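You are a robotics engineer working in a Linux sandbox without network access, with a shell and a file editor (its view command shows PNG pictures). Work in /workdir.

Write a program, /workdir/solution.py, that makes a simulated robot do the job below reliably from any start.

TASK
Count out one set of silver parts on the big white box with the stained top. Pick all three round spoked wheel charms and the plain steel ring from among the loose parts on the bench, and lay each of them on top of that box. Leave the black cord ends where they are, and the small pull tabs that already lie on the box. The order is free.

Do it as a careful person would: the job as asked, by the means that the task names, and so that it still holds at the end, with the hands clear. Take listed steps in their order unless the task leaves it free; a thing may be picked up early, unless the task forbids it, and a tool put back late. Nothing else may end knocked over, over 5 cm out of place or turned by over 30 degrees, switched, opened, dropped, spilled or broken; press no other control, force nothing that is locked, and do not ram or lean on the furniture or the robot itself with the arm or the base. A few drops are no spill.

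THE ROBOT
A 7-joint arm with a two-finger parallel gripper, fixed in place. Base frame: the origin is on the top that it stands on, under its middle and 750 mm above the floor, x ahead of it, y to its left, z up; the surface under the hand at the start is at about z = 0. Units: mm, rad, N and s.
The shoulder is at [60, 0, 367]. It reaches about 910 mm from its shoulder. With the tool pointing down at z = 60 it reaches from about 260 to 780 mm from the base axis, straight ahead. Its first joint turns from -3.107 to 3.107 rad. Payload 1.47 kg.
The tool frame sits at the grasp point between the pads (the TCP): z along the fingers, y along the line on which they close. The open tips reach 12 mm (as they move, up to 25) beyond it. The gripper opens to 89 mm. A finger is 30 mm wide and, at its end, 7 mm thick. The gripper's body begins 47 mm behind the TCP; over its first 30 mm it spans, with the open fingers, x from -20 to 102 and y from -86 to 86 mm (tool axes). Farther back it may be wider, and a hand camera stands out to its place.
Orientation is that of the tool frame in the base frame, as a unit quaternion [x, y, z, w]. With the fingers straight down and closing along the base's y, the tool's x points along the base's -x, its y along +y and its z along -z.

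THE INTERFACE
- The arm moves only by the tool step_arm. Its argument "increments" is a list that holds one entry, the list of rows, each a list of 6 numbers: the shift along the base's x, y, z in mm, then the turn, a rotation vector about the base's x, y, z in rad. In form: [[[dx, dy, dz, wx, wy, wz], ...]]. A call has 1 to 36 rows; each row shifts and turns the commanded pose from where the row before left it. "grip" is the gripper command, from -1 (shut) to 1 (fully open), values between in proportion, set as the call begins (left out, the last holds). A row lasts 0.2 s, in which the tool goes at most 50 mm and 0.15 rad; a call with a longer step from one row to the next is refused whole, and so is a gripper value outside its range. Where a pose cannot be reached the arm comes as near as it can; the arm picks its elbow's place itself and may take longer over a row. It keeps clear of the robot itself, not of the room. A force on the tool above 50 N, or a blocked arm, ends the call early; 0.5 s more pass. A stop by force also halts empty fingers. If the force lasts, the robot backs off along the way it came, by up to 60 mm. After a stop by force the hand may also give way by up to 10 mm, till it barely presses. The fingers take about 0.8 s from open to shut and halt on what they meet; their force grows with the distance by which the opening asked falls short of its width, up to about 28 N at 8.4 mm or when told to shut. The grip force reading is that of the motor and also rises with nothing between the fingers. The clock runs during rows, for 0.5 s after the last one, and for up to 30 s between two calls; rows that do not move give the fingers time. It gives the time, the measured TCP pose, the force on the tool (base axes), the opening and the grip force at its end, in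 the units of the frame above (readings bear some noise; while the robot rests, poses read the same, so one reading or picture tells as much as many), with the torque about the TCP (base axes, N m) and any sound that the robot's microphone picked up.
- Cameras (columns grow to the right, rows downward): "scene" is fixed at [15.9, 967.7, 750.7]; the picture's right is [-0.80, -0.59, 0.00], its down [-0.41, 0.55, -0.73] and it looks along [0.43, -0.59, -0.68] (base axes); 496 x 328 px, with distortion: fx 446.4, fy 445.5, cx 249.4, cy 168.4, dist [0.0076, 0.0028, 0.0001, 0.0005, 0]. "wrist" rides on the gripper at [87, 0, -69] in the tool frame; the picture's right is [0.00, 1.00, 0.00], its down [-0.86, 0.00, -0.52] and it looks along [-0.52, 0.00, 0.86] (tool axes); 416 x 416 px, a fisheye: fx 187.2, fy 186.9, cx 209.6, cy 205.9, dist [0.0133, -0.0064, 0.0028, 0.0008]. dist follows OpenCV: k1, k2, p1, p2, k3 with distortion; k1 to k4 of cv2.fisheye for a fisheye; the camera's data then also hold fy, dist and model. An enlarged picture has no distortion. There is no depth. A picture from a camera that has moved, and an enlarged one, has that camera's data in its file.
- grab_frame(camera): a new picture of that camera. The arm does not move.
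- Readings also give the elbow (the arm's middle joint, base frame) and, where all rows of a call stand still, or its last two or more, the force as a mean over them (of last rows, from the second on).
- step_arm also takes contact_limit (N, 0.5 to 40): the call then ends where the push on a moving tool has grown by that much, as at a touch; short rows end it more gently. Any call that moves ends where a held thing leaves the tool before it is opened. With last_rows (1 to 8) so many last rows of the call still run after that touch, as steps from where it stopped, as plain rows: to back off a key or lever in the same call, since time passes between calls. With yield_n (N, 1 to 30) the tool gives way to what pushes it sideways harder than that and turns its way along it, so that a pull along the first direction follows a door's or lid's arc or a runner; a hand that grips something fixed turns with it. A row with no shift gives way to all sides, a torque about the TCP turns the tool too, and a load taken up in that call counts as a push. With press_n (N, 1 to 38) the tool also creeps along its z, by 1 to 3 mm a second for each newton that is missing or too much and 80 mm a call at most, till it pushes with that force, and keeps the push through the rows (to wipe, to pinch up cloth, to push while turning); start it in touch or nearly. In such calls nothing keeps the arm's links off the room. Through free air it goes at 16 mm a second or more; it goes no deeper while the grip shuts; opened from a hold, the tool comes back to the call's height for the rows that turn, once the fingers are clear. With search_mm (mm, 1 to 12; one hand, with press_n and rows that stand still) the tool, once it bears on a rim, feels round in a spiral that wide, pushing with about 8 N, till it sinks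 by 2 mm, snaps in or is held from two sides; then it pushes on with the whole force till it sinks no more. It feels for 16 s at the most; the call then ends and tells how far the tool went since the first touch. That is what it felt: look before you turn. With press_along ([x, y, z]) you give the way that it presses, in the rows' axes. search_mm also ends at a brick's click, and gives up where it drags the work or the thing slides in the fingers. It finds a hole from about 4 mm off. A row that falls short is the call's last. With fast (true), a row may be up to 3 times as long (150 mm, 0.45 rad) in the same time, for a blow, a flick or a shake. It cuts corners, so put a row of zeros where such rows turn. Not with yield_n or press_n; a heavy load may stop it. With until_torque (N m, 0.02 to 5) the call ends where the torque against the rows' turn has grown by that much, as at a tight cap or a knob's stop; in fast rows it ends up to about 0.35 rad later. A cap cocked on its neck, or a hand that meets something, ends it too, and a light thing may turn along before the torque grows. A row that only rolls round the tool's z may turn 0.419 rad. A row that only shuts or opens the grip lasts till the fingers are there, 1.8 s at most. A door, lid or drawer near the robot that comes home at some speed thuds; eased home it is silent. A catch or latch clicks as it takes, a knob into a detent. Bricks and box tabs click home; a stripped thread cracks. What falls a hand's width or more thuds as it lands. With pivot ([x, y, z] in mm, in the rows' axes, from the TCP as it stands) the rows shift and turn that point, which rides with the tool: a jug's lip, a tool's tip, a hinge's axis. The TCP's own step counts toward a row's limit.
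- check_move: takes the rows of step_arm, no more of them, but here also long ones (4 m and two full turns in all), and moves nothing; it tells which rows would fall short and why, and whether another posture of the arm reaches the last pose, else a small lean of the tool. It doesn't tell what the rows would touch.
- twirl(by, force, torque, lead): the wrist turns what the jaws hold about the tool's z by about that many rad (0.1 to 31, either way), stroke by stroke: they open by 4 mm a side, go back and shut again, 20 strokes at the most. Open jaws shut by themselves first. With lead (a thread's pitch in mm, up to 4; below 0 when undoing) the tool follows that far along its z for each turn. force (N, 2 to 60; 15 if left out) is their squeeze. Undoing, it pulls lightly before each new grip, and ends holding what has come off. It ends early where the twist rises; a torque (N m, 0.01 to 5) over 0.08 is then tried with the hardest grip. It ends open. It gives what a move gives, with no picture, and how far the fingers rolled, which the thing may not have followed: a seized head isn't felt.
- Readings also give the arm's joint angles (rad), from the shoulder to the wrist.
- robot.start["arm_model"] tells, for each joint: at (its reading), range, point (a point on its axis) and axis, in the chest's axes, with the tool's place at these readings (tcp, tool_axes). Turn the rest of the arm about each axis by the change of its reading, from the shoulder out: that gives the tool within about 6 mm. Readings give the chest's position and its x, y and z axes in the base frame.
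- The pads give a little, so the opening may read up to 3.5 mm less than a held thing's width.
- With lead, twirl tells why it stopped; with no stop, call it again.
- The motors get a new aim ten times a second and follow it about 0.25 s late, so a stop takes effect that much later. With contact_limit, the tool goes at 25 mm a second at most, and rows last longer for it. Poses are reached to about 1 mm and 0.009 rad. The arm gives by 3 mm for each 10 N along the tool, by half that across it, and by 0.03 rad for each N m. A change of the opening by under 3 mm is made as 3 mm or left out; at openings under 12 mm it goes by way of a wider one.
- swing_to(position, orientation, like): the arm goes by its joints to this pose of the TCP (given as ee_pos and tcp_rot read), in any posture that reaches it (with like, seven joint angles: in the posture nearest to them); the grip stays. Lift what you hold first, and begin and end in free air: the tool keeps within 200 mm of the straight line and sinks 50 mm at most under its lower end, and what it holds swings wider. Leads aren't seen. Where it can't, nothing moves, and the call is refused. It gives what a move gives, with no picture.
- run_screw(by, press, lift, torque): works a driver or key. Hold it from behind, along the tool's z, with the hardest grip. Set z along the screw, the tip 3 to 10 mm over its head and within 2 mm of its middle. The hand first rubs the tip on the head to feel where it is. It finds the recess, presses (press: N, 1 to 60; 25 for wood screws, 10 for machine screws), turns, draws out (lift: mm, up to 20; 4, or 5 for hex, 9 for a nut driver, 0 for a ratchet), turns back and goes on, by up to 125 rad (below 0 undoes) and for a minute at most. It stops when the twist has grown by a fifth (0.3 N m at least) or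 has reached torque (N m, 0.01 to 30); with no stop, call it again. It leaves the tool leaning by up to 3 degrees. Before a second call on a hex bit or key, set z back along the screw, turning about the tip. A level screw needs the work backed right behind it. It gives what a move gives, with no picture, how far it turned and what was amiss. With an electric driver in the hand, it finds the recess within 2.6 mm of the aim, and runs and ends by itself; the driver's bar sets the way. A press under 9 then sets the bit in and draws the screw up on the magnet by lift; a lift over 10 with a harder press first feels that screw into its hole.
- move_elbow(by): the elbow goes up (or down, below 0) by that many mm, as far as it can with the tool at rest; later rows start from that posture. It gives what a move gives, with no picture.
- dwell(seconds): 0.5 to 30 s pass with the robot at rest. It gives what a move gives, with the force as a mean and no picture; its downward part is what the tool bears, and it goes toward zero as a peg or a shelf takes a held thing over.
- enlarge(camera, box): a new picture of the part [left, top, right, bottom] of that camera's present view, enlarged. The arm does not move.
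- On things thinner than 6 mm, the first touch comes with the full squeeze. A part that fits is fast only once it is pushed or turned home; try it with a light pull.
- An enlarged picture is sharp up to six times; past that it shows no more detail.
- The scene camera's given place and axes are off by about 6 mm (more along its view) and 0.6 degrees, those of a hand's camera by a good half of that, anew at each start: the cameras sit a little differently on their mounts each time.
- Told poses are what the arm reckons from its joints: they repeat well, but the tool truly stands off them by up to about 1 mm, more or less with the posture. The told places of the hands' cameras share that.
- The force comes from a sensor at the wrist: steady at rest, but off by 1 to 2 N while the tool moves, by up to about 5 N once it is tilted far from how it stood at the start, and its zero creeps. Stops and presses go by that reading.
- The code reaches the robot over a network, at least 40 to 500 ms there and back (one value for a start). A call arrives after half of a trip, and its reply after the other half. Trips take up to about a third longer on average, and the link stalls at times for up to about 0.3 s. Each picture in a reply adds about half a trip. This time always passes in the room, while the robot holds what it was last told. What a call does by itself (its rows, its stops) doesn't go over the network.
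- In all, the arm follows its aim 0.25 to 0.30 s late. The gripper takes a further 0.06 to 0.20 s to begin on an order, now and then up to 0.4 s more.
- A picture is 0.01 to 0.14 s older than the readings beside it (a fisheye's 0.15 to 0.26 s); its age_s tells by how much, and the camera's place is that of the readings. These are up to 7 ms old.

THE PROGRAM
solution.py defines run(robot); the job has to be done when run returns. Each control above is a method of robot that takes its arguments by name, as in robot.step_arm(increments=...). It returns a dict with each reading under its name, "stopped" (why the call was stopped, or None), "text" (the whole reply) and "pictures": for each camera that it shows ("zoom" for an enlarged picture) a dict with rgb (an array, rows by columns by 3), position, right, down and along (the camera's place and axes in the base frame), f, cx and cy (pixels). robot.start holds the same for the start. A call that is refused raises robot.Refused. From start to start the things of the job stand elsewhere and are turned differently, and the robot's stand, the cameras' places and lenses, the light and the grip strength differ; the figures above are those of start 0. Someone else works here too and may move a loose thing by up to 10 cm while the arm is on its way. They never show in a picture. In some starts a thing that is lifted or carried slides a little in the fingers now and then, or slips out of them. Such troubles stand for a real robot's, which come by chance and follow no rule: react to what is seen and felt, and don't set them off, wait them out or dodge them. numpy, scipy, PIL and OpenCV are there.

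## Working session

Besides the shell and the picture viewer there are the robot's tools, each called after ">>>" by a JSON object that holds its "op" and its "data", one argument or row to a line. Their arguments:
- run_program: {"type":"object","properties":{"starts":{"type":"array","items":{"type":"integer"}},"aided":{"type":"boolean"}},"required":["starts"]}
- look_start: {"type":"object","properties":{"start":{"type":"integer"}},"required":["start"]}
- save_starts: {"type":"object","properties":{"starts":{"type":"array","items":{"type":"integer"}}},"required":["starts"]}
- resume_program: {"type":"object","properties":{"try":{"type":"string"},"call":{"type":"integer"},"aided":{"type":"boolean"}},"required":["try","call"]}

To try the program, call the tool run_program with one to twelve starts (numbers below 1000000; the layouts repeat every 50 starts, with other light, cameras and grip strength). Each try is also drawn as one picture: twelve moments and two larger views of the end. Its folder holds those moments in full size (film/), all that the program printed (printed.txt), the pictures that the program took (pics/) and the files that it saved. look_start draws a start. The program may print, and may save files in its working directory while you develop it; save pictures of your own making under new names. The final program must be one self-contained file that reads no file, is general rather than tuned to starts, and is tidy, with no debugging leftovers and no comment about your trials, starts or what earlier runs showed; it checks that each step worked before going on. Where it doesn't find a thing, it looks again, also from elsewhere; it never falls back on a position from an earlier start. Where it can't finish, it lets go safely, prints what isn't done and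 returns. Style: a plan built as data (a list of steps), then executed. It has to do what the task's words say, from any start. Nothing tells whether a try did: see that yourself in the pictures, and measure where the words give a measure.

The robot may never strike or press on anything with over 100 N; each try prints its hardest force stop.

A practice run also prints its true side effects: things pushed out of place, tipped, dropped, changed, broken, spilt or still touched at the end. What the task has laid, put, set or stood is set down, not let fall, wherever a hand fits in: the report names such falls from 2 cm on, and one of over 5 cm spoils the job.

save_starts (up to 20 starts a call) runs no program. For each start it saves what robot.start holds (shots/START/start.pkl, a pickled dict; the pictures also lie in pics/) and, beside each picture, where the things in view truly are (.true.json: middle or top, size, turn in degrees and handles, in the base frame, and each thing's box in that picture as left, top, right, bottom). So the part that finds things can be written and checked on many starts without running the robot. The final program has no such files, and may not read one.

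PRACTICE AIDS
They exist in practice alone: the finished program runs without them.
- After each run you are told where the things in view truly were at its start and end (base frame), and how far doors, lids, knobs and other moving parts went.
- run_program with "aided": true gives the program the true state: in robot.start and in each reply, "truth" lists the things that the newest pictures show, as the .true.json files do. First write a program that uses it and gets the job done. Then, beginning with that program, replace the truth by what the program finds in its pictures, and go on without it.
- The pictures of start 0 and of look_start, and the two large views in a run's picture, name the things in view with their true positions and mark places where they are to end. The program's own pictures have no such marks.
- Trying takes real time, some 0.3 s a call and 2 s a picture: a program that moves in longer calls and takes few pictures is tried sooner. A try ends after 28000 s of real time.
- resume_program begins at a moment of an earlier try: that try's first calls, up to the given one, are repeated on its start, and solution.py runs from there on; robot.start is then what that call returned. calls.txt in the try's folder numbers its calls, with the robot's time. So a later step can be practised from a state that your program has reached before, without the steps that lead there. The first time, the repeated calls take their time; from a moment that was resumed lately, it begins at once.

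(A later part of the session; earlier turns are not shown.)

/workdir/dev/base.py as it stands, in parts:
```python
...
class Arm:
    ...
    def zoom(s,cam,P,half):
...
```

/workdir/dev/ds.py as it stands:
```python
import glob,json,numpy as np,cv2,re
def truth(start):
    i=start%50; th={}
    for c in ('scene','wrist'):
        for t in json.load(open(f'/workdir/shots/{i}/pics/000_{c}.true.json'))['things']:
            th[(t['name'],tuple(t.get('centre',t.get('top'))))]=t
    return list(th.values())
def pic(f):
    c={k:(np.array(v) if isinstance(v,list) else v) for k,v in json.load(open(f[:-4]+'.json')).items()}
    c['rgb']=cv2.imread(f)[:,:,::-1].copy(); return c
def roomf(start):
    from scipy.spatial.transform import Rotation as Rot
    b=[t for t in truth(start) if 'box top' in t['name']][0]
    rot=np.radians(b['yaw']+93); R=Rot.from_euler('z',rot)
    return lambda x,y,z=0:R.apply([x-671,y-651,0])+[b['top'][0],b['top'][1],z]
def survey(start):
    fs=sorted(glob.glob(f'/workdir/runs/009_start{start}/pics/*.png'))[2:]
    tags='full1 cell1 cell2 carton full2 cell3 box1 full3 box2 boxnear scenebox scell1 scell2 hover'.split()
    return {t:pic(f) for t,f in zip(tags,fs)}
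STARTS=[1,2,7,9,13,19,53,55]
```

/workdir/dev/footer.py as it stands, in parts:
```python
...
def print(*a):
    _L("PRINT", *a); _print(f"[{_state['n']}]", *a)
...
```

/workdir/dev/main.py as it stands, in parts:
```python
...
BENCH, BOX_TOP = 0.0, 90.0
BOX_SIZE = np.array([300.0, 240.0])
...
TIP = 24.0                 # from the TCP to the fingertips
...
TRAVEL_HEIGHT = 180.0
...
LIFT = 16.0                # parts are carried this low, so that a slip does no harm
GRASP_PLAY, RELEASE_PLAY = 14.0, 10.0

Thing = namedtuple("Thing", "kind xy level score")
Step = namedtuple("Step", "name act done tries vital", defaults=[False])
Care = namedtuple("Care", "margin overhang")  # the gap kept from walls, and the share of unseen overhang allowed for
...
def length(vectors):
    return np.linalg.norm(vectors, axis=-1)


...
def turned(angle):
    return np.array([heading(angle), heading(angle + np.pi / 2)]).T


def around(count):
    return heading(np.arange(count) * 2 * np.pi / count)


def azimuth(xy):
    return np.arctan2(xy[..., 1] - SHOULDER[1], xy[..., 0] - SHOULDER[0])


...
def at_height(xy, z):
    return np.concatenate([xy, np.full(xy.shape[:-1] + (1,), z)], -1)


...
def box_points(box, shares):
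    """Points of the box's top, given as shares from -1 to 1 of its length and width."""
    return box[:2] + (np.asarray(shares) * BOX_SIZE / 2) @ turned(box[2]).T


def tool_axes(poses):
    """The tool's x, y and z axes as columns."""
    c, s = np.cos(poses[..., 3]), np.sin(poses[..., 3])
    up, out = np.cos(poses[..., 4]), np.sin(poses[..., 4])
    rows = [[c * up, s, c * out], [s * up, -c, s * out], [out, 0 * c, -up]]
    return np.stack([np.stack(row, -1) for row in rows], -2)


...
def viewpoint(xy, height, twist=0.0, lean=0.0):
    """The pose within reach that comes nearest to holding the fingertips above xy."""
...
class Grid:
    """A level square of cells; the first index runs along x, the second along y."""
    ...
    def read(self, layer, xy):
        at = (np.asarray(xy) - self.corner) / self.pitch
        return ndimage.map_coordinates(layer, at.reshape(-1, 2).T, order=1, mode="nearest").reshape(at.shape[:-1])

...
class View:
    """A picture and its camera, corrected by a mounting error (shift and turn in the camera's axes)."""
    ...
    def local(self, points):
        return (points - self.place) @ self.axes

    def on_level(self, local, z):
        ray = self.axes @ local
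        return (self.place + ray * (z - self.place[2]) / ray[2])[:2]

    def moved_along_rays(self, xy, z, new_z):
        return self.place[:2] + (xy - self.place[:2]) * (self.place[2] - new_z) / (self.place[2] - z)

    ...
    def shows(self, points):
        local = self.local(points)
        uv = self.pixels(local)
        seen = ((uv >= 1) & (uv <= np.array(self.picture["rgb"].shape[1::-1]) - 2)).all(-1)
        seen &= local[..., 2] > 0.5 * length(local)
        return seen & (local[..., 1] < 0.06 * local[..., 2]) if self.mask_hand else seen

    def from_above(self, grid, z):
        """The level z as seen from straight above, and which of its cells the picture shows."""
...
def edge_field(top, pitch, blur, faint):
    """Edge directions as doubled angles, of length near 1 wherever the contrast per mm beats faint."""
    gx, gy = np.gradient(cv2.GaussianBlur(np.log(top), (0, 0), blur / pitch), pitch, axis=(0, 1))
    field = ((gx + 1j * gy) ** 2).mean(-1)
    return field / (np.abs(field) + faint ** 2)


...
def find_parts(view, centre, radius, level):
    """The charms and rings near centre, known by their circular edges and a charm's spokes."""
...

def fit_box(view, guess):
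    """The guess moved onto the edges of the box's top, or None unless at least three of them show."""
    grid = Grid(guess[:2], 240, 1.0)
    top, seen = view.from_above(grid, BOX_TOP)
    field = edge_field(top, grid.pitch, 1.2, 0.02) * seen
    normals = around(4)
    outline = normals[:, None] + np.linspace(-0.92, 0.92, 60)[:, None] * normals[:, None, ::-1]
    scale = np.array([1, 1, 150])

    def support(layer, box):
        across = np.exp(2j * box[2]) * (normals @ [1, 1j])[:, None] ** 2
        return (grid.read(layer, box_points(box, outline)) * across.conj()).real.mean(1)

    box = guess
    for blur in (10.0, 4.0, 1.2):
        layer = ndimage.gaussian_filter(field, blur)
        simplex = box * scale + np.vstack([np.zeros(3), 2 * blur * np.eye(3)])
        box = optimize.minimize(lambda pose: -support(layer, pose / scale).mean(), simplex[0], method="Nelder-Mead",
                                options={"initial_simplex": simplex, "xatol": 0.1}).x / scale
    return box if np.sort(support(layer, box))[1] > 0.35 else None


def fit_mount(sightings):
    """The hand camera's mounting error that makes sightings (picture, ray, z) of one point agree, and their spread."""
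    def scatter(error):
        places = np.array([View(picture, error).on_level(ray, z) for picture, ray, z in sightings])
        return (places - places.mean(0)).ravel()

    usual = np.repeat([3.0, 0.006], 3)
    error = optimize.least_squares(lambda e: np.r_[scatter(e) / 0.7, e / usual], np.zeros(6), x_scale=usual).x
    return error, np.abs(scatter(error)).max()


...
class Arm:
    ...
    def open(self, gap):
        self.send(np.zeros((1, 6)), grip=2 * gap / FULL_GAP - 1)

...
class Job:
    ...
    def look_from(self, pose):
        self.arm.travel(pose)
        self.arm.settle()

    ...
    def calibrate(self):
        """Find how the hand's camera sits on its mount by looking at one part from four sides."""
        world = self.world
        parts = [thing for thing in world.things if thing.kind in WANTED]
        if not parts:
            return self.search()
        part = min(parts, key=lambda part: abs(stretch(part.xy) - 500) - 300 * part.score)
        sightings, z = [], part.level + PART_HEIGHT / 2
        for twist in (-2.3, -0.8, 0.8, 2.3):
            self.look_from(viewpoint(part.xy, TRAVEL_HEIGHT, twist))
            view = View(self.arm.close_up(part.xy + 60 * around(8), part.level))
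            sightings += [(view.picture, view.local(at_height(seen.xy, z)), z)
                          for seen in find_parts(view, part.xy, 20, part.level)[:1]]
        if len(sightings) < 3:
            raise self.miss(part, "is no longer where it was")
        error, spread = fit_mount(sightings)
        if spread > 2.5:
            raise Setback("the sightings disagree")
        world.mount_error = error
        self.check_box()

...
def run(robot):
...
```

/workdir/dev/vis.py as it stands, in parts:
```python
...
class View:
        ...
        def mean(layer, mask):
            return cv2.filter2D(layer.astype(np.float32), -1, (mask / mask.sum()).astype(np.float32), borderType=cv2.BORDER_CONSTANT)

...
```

View /tmp/a.png

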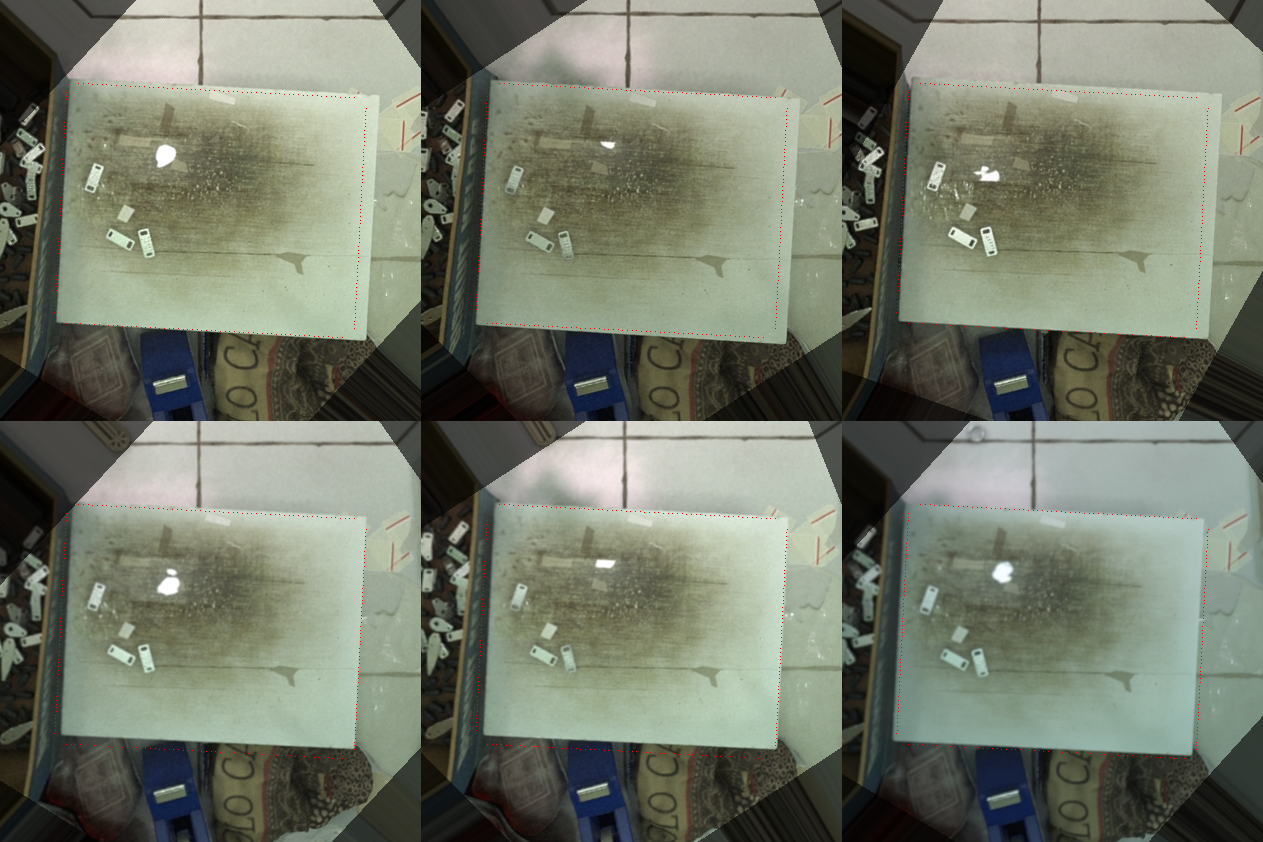

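```bash
cd /workdir/dev; python3 - <<'E'
from ds import *
print({tuple(t['size']) for i in range(20) for t in truth(i) if 'counting box' in t['name']})
s=open('main.py').read()
def rep(a,b,n=1):
    global s
    assert s.count(a)==1,(a,s.count(a))
    s=s.replace(a,b)
def between(t,a,b): i=t.index(a); return t[i:t.index(b,i)]
rep(between(s,'    scale = np.array([1, 1, 150])','def fit_mount'),'''    units = np.array([1, 1, 150, 0.5])

    def support(layer, fit):
        """How well each edge shows for the fit: the box's pose, and an error in the camera's height."""
        places = view.moved_along_rays(box_points(fit, outline), BOX_TOP + fit[3], BOX_TOP)
        across = np.exp(2j * fit[2]) * (normals @ [1, 1j])[:, None] ** 2
        return (grid.read(layer, places) * across.conj()).real.mean(1)

    fit = np.r_[guess, 0.0]
    for blur in (10.0, 4.0, 1.2):
        layer = ndimage.gaussian_filter(field, blur)
        simplex = fit * units + np.vstack([np.zeros(4), 2 * blur * np.eye(4)])
        fit = optimize.minimize(lambda x: -support(layer, x / units).mean(), simplex[0], method="Nelder-Mead",
                                options={"initial_simplex": simplex, "xatol": 0.1}).x / units
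    return fit[:3] if np.sort(support(layer, fit))[1] > 0.35 and abs(fit[3]) < 25 else None


''')
rep("usual = np.repeat([3.0, 0.006], 3)","usual = np.array([3.0, 3.0, 6.0, 0.006, 0.006, 0.006])")
rep("np.r_[scatter(e) / 0.7, e / usual]","np.r_[scatter(e) / 0.5, e / usual]")
rep("by looking at one part from four sides.","by looking at one part from several places.")
rep('''        for twist in (-2.3, -0.8, 0.8, 2.3):
            self.look_from(viewpoint(part.xy, TRAVEL_HEIGHT, twist))
''','''        for twist, offset in CALIBRATION_STANCES:
            above = part.xy + turned(azimuth(part.xy) + twist) @ offset
            self.look_from(viewpoint(above, TRAVEL_HEIGHT, twist))
''')
rep("for seen in find_parts(view, part.xy, 20, part.level)[:1]]","for seen in find_parts(view, part.xy, 22, part.level) if seen.kind == part.kind][:1]")
rep("if len(sightings) < 3:","if len(sightings) < len(CALIBRATION_STANCES) - 1:")
rep('''GRASP_PLAY, RELEASE_PLAY = 14.0, 10.0
''','''GRASP_PLAY, RELEASE_PLAY = 14.0, 10.0
CALIBRATION_STANCES = [(-2.3, (0, 0)), (-0.8, (0, 110)), (-0.8, (0, -110)),  # twist, and shift in the hand's axes
                       (0.8, (80, 0)), (0.8, (-110, 0)), (2.3, (0, 0))]
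''')
open('main.py','w').write(s)
E
cat > t22.py <<'E'
from main import *; from ds import *
import main
from multiprocessing import Pool
np.set_printoptions(precision=2,suppress=True,linewidth=150)
def job(run):
    s=int(run.split('start')[1]); b=[t for t in truth(s) if 'box top' in t['name']][0]
    box=np.array([*b['top'][:2],np.radians(b['yaw'])%np.pi]); rng=np.random.default_rng(s); res=[]
    for f in sorted(glob.glob(run+'/pics/*zoom.png')):
        v=View(pic(f),np.zeros(6),True)
        if v.place[2]>400 and v.shows(at_height(box_points(box,np.array([[1,1],[1,-1],[-1,1],[-1,-1]])*.95),90.)).all():
            for k in range(2):
                r=fit_box(v,box+rng.uniform(-1,1,3)*[14,14,.04]); res.append(None if r is None else (r-box)*[1,1,57])
        if len(res)>=10: break
    ok=np.array([r for r in res if r is not None])
    return f"{run} n={len(res)} fail={len(res)-len(ok)} mean {ok.mean(0)} sd {ok.std(0)}"
if __name__=='__main__':
    for r in Pool(2).map(job,sorted(glob.glob('../runs/01[029]_*'))): print(r)
E
OMP_NUM_THREADS=1 python3 t22.py
cat > t23.py <<'E'
from main import *; from ds import *
np.set_printoptions(precision=2,suppress=True,linewidth=150)
rng=np.random.default_rng(0)
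def cam(pose):
    A=tool_axes(pose); tcp=pose[:3]-TIP*A[:,2]
    return dict(position=tcp+A@[87,0,-69],right=A@[0,1,0],down=A@[-.856,0,-.517],along=A@[-.517,0,.856])
for name,ST in (('old',[(t,(0,0)) for t in (-2.3,-.8,.8,2.3)]),('new',CALIBRATION_STANCES)):
  E=[]
  for k in range(100):
    e=rng.normal(size=6)*[2.5,2.5,5,.005,.005,.005]; p=np.array([380,380.]); S=[]
    for tw,off in ST:
        c=cam(viewpoint(p+turned(azimuth(p)+tw)@off,180,tw)); S.append((c,View(c,e).local(np.r_[p+rng.normal(size=2)*.35,2]),2.))
    f,sp=fit_mount(S); row=[sp]
    for pose,q in ((viewpoint(p,180),np.r_[p,2]),(viewpoint(p,25),np.r_[p,2]),(viewpoint(p,260),np.r_[p+[100,-100],2]),(viewpoint(p,300,0,.3),np.r_[p+[30,30],92]),(viewpoint(p,300,0,.3),np.r_[p+[200,200],92])):
        c=cam(pose); row.append(length(View(c,f).on_level(View(c,e).local(q),q[2])-q[:2]))
    E.append(row)
  print(name,np.mean(E,0),np.max(E,0))
E
python3 t23.py
```

```text
{(270.0, 210.0)}
../runs/010_start1 n=0 fail=0 mean nan sd nan
../runs/010_start2 n=0 fail=0 mean nan sd nan
../runs/012_start11 n=10 fail=0 mean [-1.27 -0.6   0.22] sd [0.31 0.58 0.07]
../runs/012_start15 n=10 fail=0 mean [ 5.06 -1.18 -0.12] sd [0.41 0.61 0.03]
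../runs/012_start4 n=10 fail=0 mean [ 3.86  0.   -0.18] sd [0.23 0.84 0.06]
../runs/012_start8 n=10 fail=0 mean [-1.94  1.65 -0.24] sd [0.22 0.2  0.04]
../runs/019_start0 n=10 fail=0 mean [-3.51  2.47 -0.06] sd [0.21 0.29 0.04]
../runs/019_start10 n=10 fail=1 mean [-1.54 -0.55 -0.05] sd [0.35 0.36 0.06]
../runs/019_start12 n=10 fail=0 mean [ 1.52 -1.37  0.12] sd [0.74 0.16 0.02]
../runs/019_start3 n=10 fail=0 mean [-2.68  5.73 -0.33] sd [1.07 0.2  0.07]
../runs/019_start5 n=10 fail=1 mean [1.67 1.13 0.1 ] sd [0.23 0.13 0.03]
../runs/019_start6 n=10 fail=0 mean [0.96 5.79 0.07] sd [0.83 0.38 0.05]
../runs/019_start7 n=10 fail=0 mean [-1.32 -3.21  0.01] sd [0.34 0.18 0.06]
../runs/019_start9 n=10 fail=3 mean [-4.34  5.09  0.07] sd [0.86 0.69 0.03]
old [0.39 0.22 1.75 1.82 0.34 3.03] [ 0.82  0.49  6.19  6.96  0.92 10.98]
new [0.45 0.19 0.95 0.65 0.22 0.95] [0.78 0.64 2.31 1.4  0.52 2.63]/workdir/dev/t22.py:15: RuntimeWarning: Mean of empty slice.
  return f"{run} n={len(res)} fail={len(res)-len(ok)} mean {ok.mean(0)} sd {ok.std(0)}"
numpy/_core/_methods.py:144: RuntimeWarning: invalid value encountered in scalar divide
  ret = ret.dtype.type(ret / rcount)
numpy/_core/_methods.py:222: RuntimeWarning: Degrees of freedom <= 0 for slice
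  ret = _var(a, axis=axis, dtype=dtype, out=out, ddof=ddof,
numpy/_core/_methods.py:180: RuntimeWarning: invalid value encountered in divide
  arrmean = um.true_divide(arrmean, div, out=arrmean,
numpy/_core/_methods.py:214: RuntimeWarning: invalid value encountered in scalar divide
  ret = ret.dtype.type(ret / rcount)
```

```bash
cd /workdir/dev; python3 - <<'E'
s=open('main.py').read()
def rep(a,b,n=1):
    global s
    assert s.count(a)==1,(a,s.count(a))
    s=s.replace(a,b)
def between(t,a,b): i=t.index(a); return t[i:t.index(b,i)]
rep(between(s,'def fit_box','def fit_mount'),'''def fit_box(view, guess):
    """The guess moved onto the edges of the box's top, or None unless at least three of them show."""
    grid = Grid(guess[:2], 240, 1.0)
    top, seen = view.from_above(grid, BOX_TOP)
    field = ndimage.gaussian_filter(edge_field(top, grid.pitch, 1.2, 0.02) * seen, 1.2)
    normals, offsets, shifts = around(4), np.arange(-40, 41), np.arange(-30, 30.1, 0.5)
    outline = normals[:, None] + np.linspace(-0.88, 0.88, 60)[:, None] * normals[:, None, ::-1]
    lines = outline + offsets[:, None, None, None] * normals[:, None] / (BOX_SIZE / 2)
    fits = []
    for turn in guess[2] + np.radians(np.arange(-5, 5.1, 0.2)):
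        across = np.exp(2j * turn) * (normals @ [1, 1j])[:, None] ** 2
        profiles = (grid.read(field, box_points(np.r_[guess[:2], turn], lines)) * across.conj()).real.mean(-1).T
        for scale in np.linspace(0.94, 1.06, 25):  # an error in the camera's height changes the apparent size
            grown = (scale - 1) * BOX_SIZE / 2
            pairs = np.array([[np.interp(grown[k] + side * shifts, offsets, profiles[k + 1 - side]) for side in (1, -1)]
                              for k in (0, 1)])
            best = pairs.sum(1).argmax(1)
            middle = guess[:2] + turned(turn) @ shifts[best]
            fits.append((pairs[(0, 1), :, best], np.r_[view.place[:2] + (middle - view.place[:2]) / scale, turn]))
    support, box = max(fits, key=lambda fit: fit[0].sum())
    return box if np.sort(support.ravel())[1] > 0.35 else None


''')
open('main.py','w').write(s)
E
sed -i 's/01\[029\]_/01[29]_/; s/\[14,14,.04\]/[20,20,.06]/' t22.py; time OMP_NUM_THREADS=1 python3 t22.py
```

```text
../runs/012_start11 n=10 fail=0 mean [-1.39 -0.92  0.2 ] sd [0.42 0.67 0.1 ]
../runs/012_start15 n=10 fail=0 mean [ 5.16 -1.15 -0.06] sd [0.48 0.55 0.06]
../runs/012_start4 n=10 fail=0 mean [ 3.84 -0.03 -0.21] sd [0.24 0.87 0.09]
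../runs/012_start8 n=10 fail=0 mean [-1.95  1.7  -0.21] sd [0.41 0.23 0.06]
../runs/019_start0 n=10 fail=0 mean [-3.51  2.52 -0.05] sd [0.33 0.24 0.07]
../runs/019_start10 n=10 fail=0 mean [-1.73 -0.63 -0.06] sd [0.39 0.49 0.09]
../runs/019_start12 n=10 fail=0 mean [ 1.43 -1.4   0.13] sd [0.8  0.26 0.06]
../runs/019_start3 n=10 fail=0 mean [-2.8   5.59 -0.33] sd [1.15 0.36 0.09]
../runs/019_start5 n=10 fail=0 mean [1.47 1.03 0.11] sd [0.45 0.27 0.07]
../runs/019_start6 n=10 fail=0 mean [0.79 5.6  0.1 ] sd [0.81 0.39 0.07]
../runs/019_start7 n=10 fail=0 mean [-1.39 -3.32 -0.  ] sd [0.52 0.19 0.1 ]
../runs/019_start9 n=10 fail=0 mean [-4.24  5.26  0.07] sd [0.89 0.61 0.09]
real	0m10.688s
user	0m19.924s
sys	0m0.935s
```

```bash
cd /workdir; ls; ls dev; cat dev/mk.sh; cat dev/footer.py; wc -l dev/main.py
```

```text
dev
pics
runs
shots
solution.py
start0
base.py
box0.py
ds.py
exp.py
footer.py
m.py
m1.png
m2.png
main.py
main_v3.py
main_v4.py
meas.py
mk.sh
mont.py
t1.py
t10.py
t11.py
t12.py
t13.py
t14.py
t15.py
t16.py
t17.py
t18.py
t19.py
t2.py
t20.py
t21.py
t22.py
t23.py
t3.py
t4.py
t5.py
t6.py
t7.py
t8.py
t9.py
tab.py
vis.py
cat /workdir/dev/main.py /workdir/dev/footer.py > /workdir/solution.py


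# ---- practice logging
import time as _time, pickle as _pickle, traceback as _tb
np.set_printoptions(precision=2, suppress=True, linewidth=170)
_log = []
_state = {"truth": {}, "n": 0, "clock": 0, "last": []}
def _L(*a):
    _log.append(f"[{_state['n']} t={_state['clock']:.1f}] " + " ".join(str(x) for x in a))
class _Robot:
    def __init__(s, r): s.r = r; s.start = r.start; s.Refused = r.Refused; s.note(r.start)
    def note(s, rep):
        _state["clock"] = rep.get("clock", _state["clock"])
        for t in rep.get("truth", []) or []:
            if "box top" in t["name"]: _state["box"] = t
        if rep.get("truth"): _state["last"] = rep["truth"]
        if "heard" in rep.get("text", ""): _L("HEARD", [l for l in rep["text"].splitlines() if "heard" in l])
    def __getattr__(s, k):
        def f(**kw):
            rep = getattr(s.r, k)(**kw); _state["n"] += 1; s.note(rep); return rep
        return f
def _err(xy, name):
    c = [np.array(t["centre"][:2]) - xy for t in _state["last"] if t["name"] == name and "centre" in t]
    return min(c, key=length).round(1) if c else None
def _wrap(cls, name, fmt):
    old = getattr(cls, name) if isinstance(cls, type) else cls[name]
    def new(*a, **k):
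        r = old(*a, **k); fmt(r, *a, **k); return r
    if isinstance(cls, type): setattr(cls, name, new)
    else: cls[name] = new
def _things(w, level):
    return " ".join(f"{t.kind[:2]}({t.xy[0]:.0f},{t.xy[1]:.0f})" + (f"s{t.score:.2f}e{_err(t.xy, t.kind)}" if t.kind != CORD_END else "") for t in w.things if t.level == level)
_wrap(Arm, "send", lambda r, a, rows, **k: (r or "contact_limit" in k or k.get("press_n") and len(rows) > 3) and _L("send", len(rows), k, "->", a.pose, "gap", a.reading["finger_gap"], "F", a.reading["force"], (r or "")[:60]))
_wrap(World, "note_bench", lambda r, w, v, c, rad: _L("bench", c, rad, _things(w, BENCH)))
_wrap(World, "note_box_top", lambda r, w, v: _L("box", w.box, (w.box[:2] - _state["box"]["top"][:2]) if "box" in _state else "", _things(w, BOX_TOP), "tabs", len(w.tabs)))
_wrap(World, "plan_lay", lambda r, w, p: _L("lay", r))
_wrap(World, "plan_grasp", lambda r, w, p, y: _L("grasp", p.kind, r))
_wrap(World, "plan_slide", lambda r, w, p: _L("SLIDE", r))
_wrap(World, "plan_carry", lambda r, w, *a: _L("route", [q.round(1).tolist() for q in r]))
_wrap(globals(), "fit_mount", lambda r, s: _L("mount", r[0][:3], np.degrees(r[0][3:]), round(r[1], 2), len(s)))
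_wrap(globals(), "fit_box", lambda r, v, g: r is None and _L("BOX FIT FAILED", g))
_wrap(globals(), "find_parts", lambda r, v, c, rad, l: rad < 30 and _L("near", [(t.kind[:2], (t.xy - c).round(1).tolist(), round(t.score, 2), str(_err(t.xy, t.kind))) for t in r]))
_print = print
def print(*a):
    _L("PRINT", *a); _print(f"[{_state['n']}]", *a)
_run = run
def run(robot):
    try:
        _run(_Robot(robot))
    except Exception:
        _L(_tb.format_exc()); _print(_tb.format_exc()[-900:])
    _print("calls", _state["n"], "clock", _state["clock"], "slides", sum("SLIDE" in l for l in _log))
    open("log.txt", "w").write("\n".join(_log) + "\n")
974 dev/main.py
```

```bash
cd /workdir; sed -n 1,480p dev/main.py
```

```text
"""Lay the three wheel charms and the steel ring on top of the stained white box.

Lengths are in mm and angles in rad, in the base frame. A hand pose is the array
[x, y, z, yaw, lean]: the middle of the fingertips, the heading of the hand's camera side,
and how far the fingers point out towards that side.
"""
from collections import namedtuple
from functools import lru_cache, partial
from itertools import cycle, islice, product

import cv2
import numpy as np
from scipy import ndimage, optimize
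from scipy.spatial.transform import Rotation

CHARM, RING, CORD_END = "wheel charm", "steel ring", "cord end"
WANTED = {RING: 1, CHARM: 3}
RADIUS = {CHARM: 16.5, RING: 11.5, CORD_END: 12.0}
LEAST_SCORE = {CHARM: 0.33, RING: 0.42}
PART_HEIGHT = 4.0
BENCH, BOX_TOP = 0.0, 90.0
BOX_SIZE = np.array([300.0, 240.0])
BOX_BORDER = 15.0          # parts have to lie wholly inside this border of the top
CLUTTER_HEIGHT = 135.0     # taken for whatever is neither bare bench nor the box
CLUTTER_OVERHANG = 0.35    # how far its walls may lean out unseen, for each mm of height
LAYER_STEP = 55.0          # the clutter is mapped at the bench and at two heights this far apart

SHOULDER = np.array([60.0, 0.0, 367.0])
WRIST_REACH = 642.0
WRIST_BACK, WRIST_ASIDE = 270.7, 76.0  # the wrist joint's place from the fingertips
WRIST_RADIUS = 60.0
MAX_TWIST = 2.8
FULL_GAP = 88.9
TIP = 24.0                 # from the TCP to the fingertips
HALF_FINGER = 15.0
CAMERA_OFFSET = 87.0       # from the fingers' axis
TRAVEL_HEIGHT = 180.0
SURVEY_HEIGHT = 260.0
BOX_VIEW_HEIGHT = 300.0
NEAR = 25.0                # height of the last look before a touch
LIFT = 16.0                # parts are carried this low, so that a slip does no harm
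GRASP_PLAY, RELEASE_PLAY = 14.0, 10.0
CALIBRATION_STANCES = [(-2.3, (0, 0)), (-0.8, (0, 110)), (-0.8, (0, -110)),  # twist, and shift in the hand's axes
                       (0.8, (80, 0)), (0.8, (-110, 0)), (2.3, (0, 0))]

Thing = namedtuple("Thing", "kind xy level score")
Step = namedtuple("Step", "name act done tries vital", defaults=[False])
Care = namedtuple("Care", "margin overhang")  # the gap kept from walls, and the share of unseen overhang allowed for
WARY, TIGHT, BY_FEEL = Care(6.0, 1.0), Care(2.0, 1.0), Care(-2.0, 0.25)


class Setback(Exception):
    """A move or a look did not turn out as it should have."""


# ---------------------------------------------------------------- geometry

def length(vectors):
    return np.linalg.norm(vectors, axis=-1)


def heading(angle):
    return np.stack([np.cos(angle), np.sin(angle)], -1)


def turned(angle):
    return np.array([heading(angle), heading(angle + np.pi / 2)]).T


def around(count):
    return heading(np.arange(count) * 2 * np.pi / count)


def azimuth(xy):
    return np.arctan2(xy[..., 1] - SHOULDER[1], xy[..., 0] - SHOULDER[0])


def stretch(xy):
    return length(xy[..., :2] - SHOULDER[:2])


def at_height(xy, z):
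    return np.concatenate([xy, np.full(xy.shape[:-1] + (1,), z)], -1)


def outside_box(box, xy):
    """How far these points lie outside the box's outline; negative inside it."""
    beyond = np.abs((xy - box[:2]) @ turned(box[2])) - BOX_SIZE / 2
    return length(np.maximum(beyond, 0)) + np.minimum(beyond.max(-1), 0)


def box_points(box, shares):
    """Points of the box's top, given as shares from -1 to 1 of its length and width."""
    return box[:2] + (np.asarray(shares) * BOX_SIZE / 2) @ turned(box[2]).T


def tool_axes(poses):
    """The tool's x, y and z axes as columns."""
    c, s = np.cos(poses[..., 3]), np.sin(poses[..., 3])
    up, out = np.cos(poses[..., 4]), np.sin(poses[..., 4])
    rows = [[c * up, s, c * out], [s * up, -c, s * out], [out, 0 * c, -up]]
    return np.stack([np.stack(row, -1) for row in rows], -2)


def resting(xy, level, yaw, lean=0.0):
    """The pose in which the fingertips just touch that level."""
    return np.array([*xy, level + HALF_FINGER * abs(np.sin(lean)), yaw, lean])


def shifted(poses, xy=(0, 0), up=0.0):
    return poses + [*xy, up, 0, 0]


def backed(poses, height):
    """The poses drawn back along the fingers, though never on a shallow slope, until they are at least that high."""
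    fingers = tool_axes(poses)[..., 2]
    run = -fingers[..., :2] / np.maximum(-fingers[..., 2:], length(fingers[..., :2])[..., None] / 0.6)
    rise = np.maximum(height - poses[..., 2:3], 0)
    return np.concatenate([poses[..., :2] + run * rise, poses[..., 2:3] + rise, poses[..., 3:]], -1)


def sampled(poses, step, turn):
    path = [poses[0]]
    for a, b in zip(poses, poses[1:]):
        count = int(max(length((b - a)[:3]) / step, length((b - a)[3:]) / turn)) + 1
        path.extend(np.linspace(a, b, count + 1)[1:])


def wrist_place(poses):
    fingers = tool_axes(poses)[..., 2]
    outward = at_height(heading(azimuth(poses)), 0.0)
    outward -= fingers * (outward * fingers).sum(-1, keepdims=True)
    return poses[..., :3] - WRIST_BACK * fingers - WRIST_ASIDE * outward / length(outward)[..., None]


def in_reach(poses):
    wrist = wrist_place(poses)
    return ((length(wrist - SHOULDER) <= WRIST_REACH) & (stretch(wrist) >= 130)
            & (np.abs(poses[..., 3] - azimuth(poses)) <= MAX_TWIST))


def viewpoint(xy, height, twist=0.0, lean=0.0):
    """The pose within reach that comes nearest to holding the fingertips above xy."""
    pose = np.array([*xy, height, azimuth(xy) + twist, lean])
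    outward = heading(azimuth(pose))
    pose = shifted(pose, outward * max(300 - stretch(pose), 0))
    while stretch(pose) > 500 and not in_reach(shifted(pose, 10 * outward)):
        pose = shifted(pose, -10 * outward)
    return pose


@lru_cache
def hand_skin(gap, load):
    """Points on the hand, and on a held disc of radius load, in tool axes from the fingertips."""
    half, knuckle = gap / 2, 62 + 0.27 * gap
    fingers = [(0, 15, half + 7, 6), (12, 15, half + 9, 10), (25, 17, half + 20, 14),
               (38, 20, (half + 20 + knuckle) / 2, 14), (50, 20, knuckle, 14), (70, 20, knuckle, 14)]
    cuts = [(depth, -wide, wide, side * half, side * outer, pitch)
            for depth, wide, outer, pitch in fingers for side in (1, -1)]
    cuts += [(depth, back, front, -wide, wide, 18) for depth, back, front, wide in
             [(54, -25, 25, 52), (80, -31, 31, 52), (105, -37, 37, 52), (140, -37, 37, 52), (174, -55, 55, 55),
              (101, -58, -37, 25), (139, -58, -37, 25), (69, 72, 107, 14), (93, 37, 107, 14), (117, 37, 107, 14)]]
    points = [(x, y, -depth) for depth, x0, x1, y0, y1, pitch in cuts
              for x in np.linspace(x0, x1, int(abs(x1 - x0) / pitch) + 2)
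              for y in np.linspace(y0, y1, int(abs(y1 - y0) / pitch) + 2) if x in (x0, x1) or y in (y0, y1)]
    return np.vstack([points, at_height(load * around(12), -PART_HEIGHT / 2)])


# ---------------------------------------------------------------- pictures

class Grid:
    """A level square of cells; the first index runs along x, the second along y."""

    def __init__(self, centre, half, pitch):
        self.pitch = pitch
        self.corner = np.asarray(centre, float) - half
        steps = np.arange(0.0, 2 * half + pitch / 2, pitch)
        self.xy = self.corner + np.stack(np.meshgrid(steps, steps, indexing="ij"), -1)

    def read(self, layer, xy):
        at = (np.asarray(xy) - self.corner) / self.pitch
        return ndimage.map_coordinates(layer, at.reshape(-1, 2).T, order=1, mode="nearest").reshape(at.shape[:-1])

    def distance(self, mask):
        """Each cell's distance from the mask; negative inside it."""
        return (ndimage.distance_transform_edt(~mask) - ndimage.distance_transform_edt(mask)) * self.pitch

    def morph(self, mask, operation, radius):
        size = 2 * round(radius / self.pitch) + 1
        disc = cv2.getStructuringElement(cv2.MORPH_ELLIPSE, (size, size))
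        return cv2.morphologyEx(mask.astype(np.uint8), operation, disc) > 0


class View:
    """A picture and its camera, corrected by a mounting error (shift and turn in the camera's axes)."""

    def __init__(self, picture, mount_error=np.zeros(6), mask_hand=False):
        self.picture, self.mask_hand = picture, mask_hand
        axes = np.array([picture[k] for k in ("right", "down", "along")], float).T
        self.place = picture["position"] + axes @ mount_error[:3]
        self.axes = axes @ Rotation.from_rotvec(mount_error[3:]).as_matrix()

    def local(self, points):
        return (points - self.place) @ self.axes

    def on_level(self, local, z):
        ray = self.axes @ local
        return (self.place + ray * (z - self.place[2]) / ray[2])[:2]

    def moved_along_rays(self, xy, z, new_z):
        return self.place[:2] + (xy - self.place[:2]) * (self.place[2] - new_z) / (self.place[2] - z)

    def pixels(self, local):
        camera = self.picture
        side = length(local[..., :2]) + 1e-9
        k = camera.get("dist", np.zeros(4))
        if camera.get("model") == "fisheye":
            r = np.arctan2(side, local[..., 2])
            r = r * np.polyval([k[3], k[2], k[1], k[0], 1], r * r)
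        else:
            r = side / np.maximum(local[..., 2], 1e-3)
            r = r * np.polyval([k[1], k[0], 1], np.minimum(r * r, 2))
        focal = [camera["f"], camera.get("fy", camera["f"])]
        return local[..., :2] * (r / side)[..., None] * focal + [camera["cx"], camera["cy"]]

    def shows(self, points):
        local = self.local(points)
        uv = self.pixels(local)
        seen = ((uv >= 1) & (uv <= np.array(self.picture["rgb"].shape[1::-1]) - 2)).all(-1)
        seen &= local[..., 2] > 0.5 * length(local)
        return seen & (local[..., 1] < 0.06 * local[..., 2]) if self.mask_hand else seen

    def from_above(self, grid, z):
        """The level z as seen from straight above, and which of its cells the picture shows."""
        points = at_height(grid.xy, z)
        uv = self.pixels(self.local(points)).clip(-9, 9999).astype(np.float32)
        top = cv2.remap(self.picture["rgb"].astype(np.float32), uv, None, cv2.INTER_LINEAR,
                        borderMode=cv2.BORDER_REPLICATE)
        return top + 4, self.shows(points)


def white_balanced(top, seen):
    shade = top.mean(-1)
    return top / np.median(top[seen & (shade >= np.percentile(shade[seen], 60))], axis=0)


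def edge_field(top, pitch, blur, faint):
    """Edge directions as doubled angles, of length near 1 wherever the contrast per mm beats faint."""
    gx, gy = np.gradient(cv2.GaussianBlur(np.log(top), (0, 0), blur / pitch), pitch, axis=(0, 1))
    field = ((gx + 1j * gy) ** 2).mean(-1)
    return field / (np.abs(field) + faint ** 2)


def match(layer, kernel):
    """The mean agreement of the layer with the kernel laid on each cell."""
    kernel = kernel / np.abs(kernel).sum()
    sides = (np.real, np.imag) if np.iscomplexobj(layer) else (np.real,)
    return sum(cv2.filter2D(side(layer).astype(np.float32), -1, side(kernel).astype(np.float32),
                            borderType=cv2.BORDER_CONSTANT) for side in sides)


def distinct(things):
    """One finding for each place: a charm's rim or a cord end's outline can also pass for a ring."""
    kept = []
    for thing in sorted(things, key=lambda thing: ((CHARM, CORD_END, RING).index(thing.kind), -thing.score)):
        if all(length(thing.xy - other.xy) > 15 for other in kept):
            kept.append(thing)
    return kept


def find_parts(view, centre, radius, level):
    """The charms and rings near centre, known by their circular edges and a charm's spokes."""
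    grid = Grid(centre, radius + 20, 0.5)
    top, seen = view.from_above(grid, level + PART_HEIGHT / 2)
    field = edge_field(top, grid.pitch, 0.45, 0.03) * seen
    offset = Grid((0, 0), 18, grid.pitch).xy @ [1, 1j]
    distance, angle = np.abs(offset), np.angle(offset)

    def circling(inner, outer, sectors):
        band = (distance >= inner) & (distance <= outer)
        sector = np.floor((angle + np.pi) / (2 * np.pi) * sectors) % sectors
        each = np.sort([match(field, (band & (sector == k)) * np.exp(2j * angle)) for k in range(sectors)], axis=0)
        return (each.mean(0) + each[:2].mean(0)) / 2

    scores = {CHARM: 0.6 * circling(12, 17.5, 6) - 0.5 * circling(4.5, 9, 1), RING: circling(7.5, 12.2, 6)}
    shade, parts = top.mean(-1), []
    for kind, score in scores.items():
        peaks = (score == ndimage.maximum_filter(score, 25)) & (score > LEAST_SCORE[kind]) & seen
        for peak in zip(*np.nonzero(peaks)):
            away = length(grid.xy - grid.xy[peak])
            is_glare = shade[away < 5].mean() > 1.15 * np.percentile(shade[(away > 14) & (away < 17)], 75)
            if kind == CHARM or not is_glare:
                weight = np.maximum(score - 0.8 * score[peak], 0) * (away < 4)
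                parts.append(Thing(kind, np.tensordot(weight, grid.xy, 2) / weight.sum(), level, float(score[peak])))
    return [part for part in distinct(parts) if length(part.xy - centre) <= radius]


def find_cord_ends(view, centre, radius):
    """The small black lumps on the bench near centre."""
    grid = Grid(centre, radius + 20, 1.0)
    top, seen = view.from_above(grid, BENCH + PART_HEIGHT)
    shade = cv2.GaussianBlur(top.mean(-1), (0, 0), 1)
    dark = grid.morph(seen & (shade < 0.42 * ndimage.grey_closing(shade, 25)), cv2.MORPH_OPEN, 2)
    labels, count = ndimage.label(dark)
    lumps = [grid.xy[labels == k + 1] for k in range(count)]
    return [Thing(CORD_END, cells.mean(0), BENCH, 1.0) for cells in lumps
            if 50 < len(cells) < 500 and length(cells.mean(0) - centre) <= radius]


def find_tabs(view, box, centre, radius):
    """Points of the box's top that are greyer or far sharper than the stain around them."""
    grid = Grid(centre, radius, 1.0)
    top, seen = view.from_above(grid, BOX_TOP + 1)
    brown = cv2.GaussianBlur(np.log(top[..., 0] / top[..., 2]), (0, 0), 2)[::2, ::2]
    gx, gy = np.gradient(cv2.GaussianBlur(np.log(top.mean(-1)), (0, 0), 0.8))
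    sharp = np.sqrt(cv2.GaussianBlur(gx ** 2 + gy ** 2, (0, 0), 2.5))[::2, ::2]
    tab = (ndimage.median_filter(brown, 17) - brown > 0.07) | (sharp > 2.4 * ndimage.median_filter(sharp, 17) + 0.01)
    tab &= (seen & (outside_box(box, grid.xy) < -BOX_BORDER))[::2, ::2]
    return grid.xy[::2, ::2][ndimage.binary_opening(tab, np.ones((2, 2)))]


def find_bare_bench(view, grid, box):
    """The cells in which this view shows pale, colourless bench, or only a small thing lying on it."""
    top, seen = view.from_above(grid, BENCH)
    seen &= length(grid.xy - view.place[:2]) < 1.6 * view.place[2]
    for z in np.linspace(BENCH, BOX_TOP, 5):
        seen &= outside_box(box, view.moved_along_rays(grid.xy, BENCH, z)) > 0
    top = white_balanced(top, seen)
    shade = top.mean(-1)
    bare = seen & (shade > 0.35) & (length(top / shade[..., None] - 1) < 0.13)
    bare = grid.morph(grid.morph(bare, cv2.MORPH_OPEN, 12), cv2.MORPH_CLOSE, 20)
    return grid.morph(bare, cv2.MORPH_OPEN, 32)


def spot_box(view):
    """The pose (x, y, turn) at which a pale rectangle of the box's size most clearly has a brown middle."""
    grid = Grid(SHOULDER[:2], 1100, 6.0)
    top, seen = view.from_above(grid, BOX_TOP)
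    top = white_balanced(top, seen)
    shade = top.mean(-1)
    brown = ((top[..., 0] - top[..., 2]) / shade).clip(-0.3, 0.3)
    pale = seen & (shade > 0.3)
    field = edge_field(top, grid.pitch, 4.0, 0.006) * seen
    offset = Grid((0, 0), 180, grid.pitch).xy
    candidates = []
    for turn in np.radians(np.arange(0, 180, 3)):
        beyond = np.abs(offset @ turned(turn)) - BOX_SIZE / 2
        out = beyond.max(-1)
        edges = (np.abs(out) < 5) * np.where(beyond[..., 0] > beyond[..., 1], 1, -1) * np.exp(2j * turn)
        stain = (match(brown, out < -65) - match(brown, (out < -8) & (out > -35))) / 0.06
        score = match(field, edges).clip(0) * stain.clip(0, 1) * match(pale, out < -8) ** 4
        best = np.unravel_index(score.argmax(), score.shape)
        candidates.append((score[best], np.array([*grid.xy[best], turn])))
    score, box = max(candidates, key=lambda candidate: candidate[0])
    return box if score > 0.3 else None


def fit_box(view, guess):
    """The guess moved onto the edges of the box's top, or None unless at least three of them show."""
    grid = Grid(guess[:2], 240, 1.0)
    top, seen = view.from_above(grid, BOX_TOP)
    field = ndimage.gaussian_filter(edge_field(top, grid.pitch, 1.2, 0.02) * seen, 1.2)
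    normals, offsets, shifts = around(4), np.arange(-40, 41), np.arange(-30, 30.1, 0.5)
    outline = normals[:, None] + np.linspace(-0.88, 0.88, 60)[:, None] * normals[:, None, ::-1]
    lines = outline + offsets[:, None, None, None] * normals[:, None] / (BOX_SIZE / 2)
    fits = []
    for turn in guess[2] + np.radians(np.arange(-5, 5.1, 0.2)):
        across = np.exp(2j * turn) * (normals @ [1, 1j])[:, None] ** 2
        profiles = (grid.read(field, box_points(np.r_[guess[:2], turn], lines)) * across.conj()).real.mean(-1).T
        for scale in np.linspace(0.94, 1.06, 25):  # an error in the camera's height changes the apparent size
            grown = (scale - 1) * BOX_SIZE / 2
            pairs = np.array([[np.interp(grown[k] + side * shifts, offsets, profiles[k + 1 - side]) for side in (1, -1)]
                              for k in (0, 1)])
            best = pairs.sum(1).argmax(1)
            middle = guess[:2] + turned(turn) @ shifts[best]
            fits.append((pairs[(0, 1), :, best], np.r_[view.place[:2] + (middle - view.place[:2]) / scale, turn]))
    support, box = max(fits, key=lambda fit: fit[0].sum())
    return box if np.sort(support.ravel())[1] > 0.35 else None


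def fit_mount(sightings):
    """The hand camera's mounting error that makes sightings (picture, ray, z) of one point agree, and their spread."""
    def scatter(error):
        places = np.array([View(picture, error).on_level(ray, z) for picture, ray, z in sightings])
        return (places - places.mean(0)).ravel()

    usual = np.array([3.0, 3.0, 6.0, 0.006, 0.006, 0.006])
    error = optimize.least_squares(lambda e: np.r_[scatter(e) / 0.5, e / usual], np.zeros(6), x_scale=usual).x
    return error, np.abs(scatter(error)).max()


# ---------------------------------------------------------------- what is known, and the moves it allows

class World:
    def __init__(self):
        self.grid = Grid(SHOULDER[:2], 1000, 4.0)
        self.mount_error = None
        self.box = None
        self.bench_pictures = []
        self.bare = np.zeros(self.grid.xy.shape[:2], bool)
        self.layers = np.zeros(self.bare.shape + (3,))
        self.searched = np.zeros_like(self.bare)
        self.things = []
        self.tabs = np.empty((0, 2))
        self.presses = []

    def hand_view(self, picture, mask_hand=True):
        return View(picture, np.zeros(6) if self.mount_error is None else self.mount_error, mask_hand)

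    def map_bench(self, *pictures):
        """Redraw the bare bench and the clutter from the latest wide pictures; what a camera saw through is free."""
        grid = self.grid
        self.bench_pictures = [*self.bench_pictures, *pictures][-10:]
        views = [self.hand_view(picture) for picture in self.bench_pictures]
        masks = [find_bare_bench(view, grid, self.box) for view in views]
        self.bare = np.any(masks, 0)
        from_box = outside_box(self.box, grid.xy)
        layers = [grid.distance(grid.morph(~self.bare & (from_box > 16), cv2.MORPH_OPEN, 8))]
        for z in (LAYER_STEP, 2 * LAYER_STEP):
            clutter = (layers[0] < CLUTTER_OVERHANG * z) & (from_box > 3)
            doubtful = clutter & (layers[0] > 0)
            clutter[doubtful] = ~np.any([grid.read(mask * 1.0, view.moved_along_rays(grid.xy[doubtful], z, BENCH)) > 0.7
                                         for view, mask in zip(views, masks)], 0)
            layers.append(grid.distance(clutter))
        self.layers = np.dstack(layers)

    def room(self, xy, z=CLUTTER_HEIGHT):
        """The level distance from the clutter at that height."""
        cells = np.moveaxis((xy - self.grid.corner) / self.grid.pitch, -1, 0)
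        at = np.reshape(np.broadcast_arrays(*cells, z / LAYER_STEP), (3, -1))
        return ndimage.map_coordinates(self.layers, at, order=1, mode="nearest").reshape(cells.shape[1:])

    def note_bench(self, view, centre, radius):
        """Replace what was known of this patch of bench by what the view shows."""
        found = [thing for thing in distinct(find_parts(view, centre, radius, BENCH) + find_cord_ends(view, centre, radius))
                 if self.room(thing.xy, BENCH) > 0 and outside_box(self.box, thing.xy) > 0]

        def covered(xy):
            return (length(xy - centre) < radius - 10) & view.shows(at_height(xy, BENCH))

        self.things = found + [old for old in self.things if old.level != BENCH or not (
            covered(old.xy) or any(length(old.xy - new.xy) < 20 for new in found))]
        self.searched |= covered(self.grid.xy)
        for part in found:  # a part that seems to reach into the box shows where its wall really is
            overlap = min(RADIUS[part.kind] - outside_box(self.box, part.xy), 5)
            if part.kind in WANTED and overlap > 0:
                ways = around(72)
                self.box[:2] += overlap * ways[outside_box(self.box, part.xy + ways).argmin()]

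    def note_box_top(self, views):
        """Replace what was known of the box's top by what these (view, centre, radius) show."""
        self.things = [thing for thing in self.things if thing.level == BENCH]
        parts = [part for view, centre, radius in views for part in find_parts(view, centre, radius, BOX_TOP)]
        self.things += [part for part in distinct(parts) if outside_box(self.box, part.xy) < 0]
        self.tabs = np.vstack([find_tabs(view, self.box, centre, radius) for view, centre, radius in views])
        for thing in self.things:
            self.tabs = self.tabs[length(self.tabs - thing.xy) > RADIUS[thing.kind] + 6]

    def forget(self, thing):
        self.things = [other for other in self.things if other is not thing]

    def is_laid(self, part):
        return part.level == BOX_TOP and outside_box(self.box, part.xy) <= -RADIUS[part.kind] - BOX_BORDER

    def count_on_box(self):
        return sum(thing.level == BOX_TOP for thing in self.things)

    def has_found_all(self):
        return all(sum(thing.kind == kind for thing in self.things) >= count for kind, count in WANTED.items())

    def has_laid(self, kind, count):
        return sum(thing.kind == kind and self.is_laid(thing) for thing in self.things) >= count

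    def next_patch(self, focus):
        """The middle of the patch of unsearched bench that is most worth a look, or None."""
        xy = self.grid.xy
        left = self.bare & ~self.searched & (length(xy - self.box[:2]) < 750) & (stretch(xy) < 850) & (length(xy) > 250)
        left = self.grid.morph(left, cv2.MORPH_OPEN, 8)
        worth = ndimage.uniform_filter(left * np.exp(-length(xy - focus) / 200), int(190 / self.grid.pitch))
```

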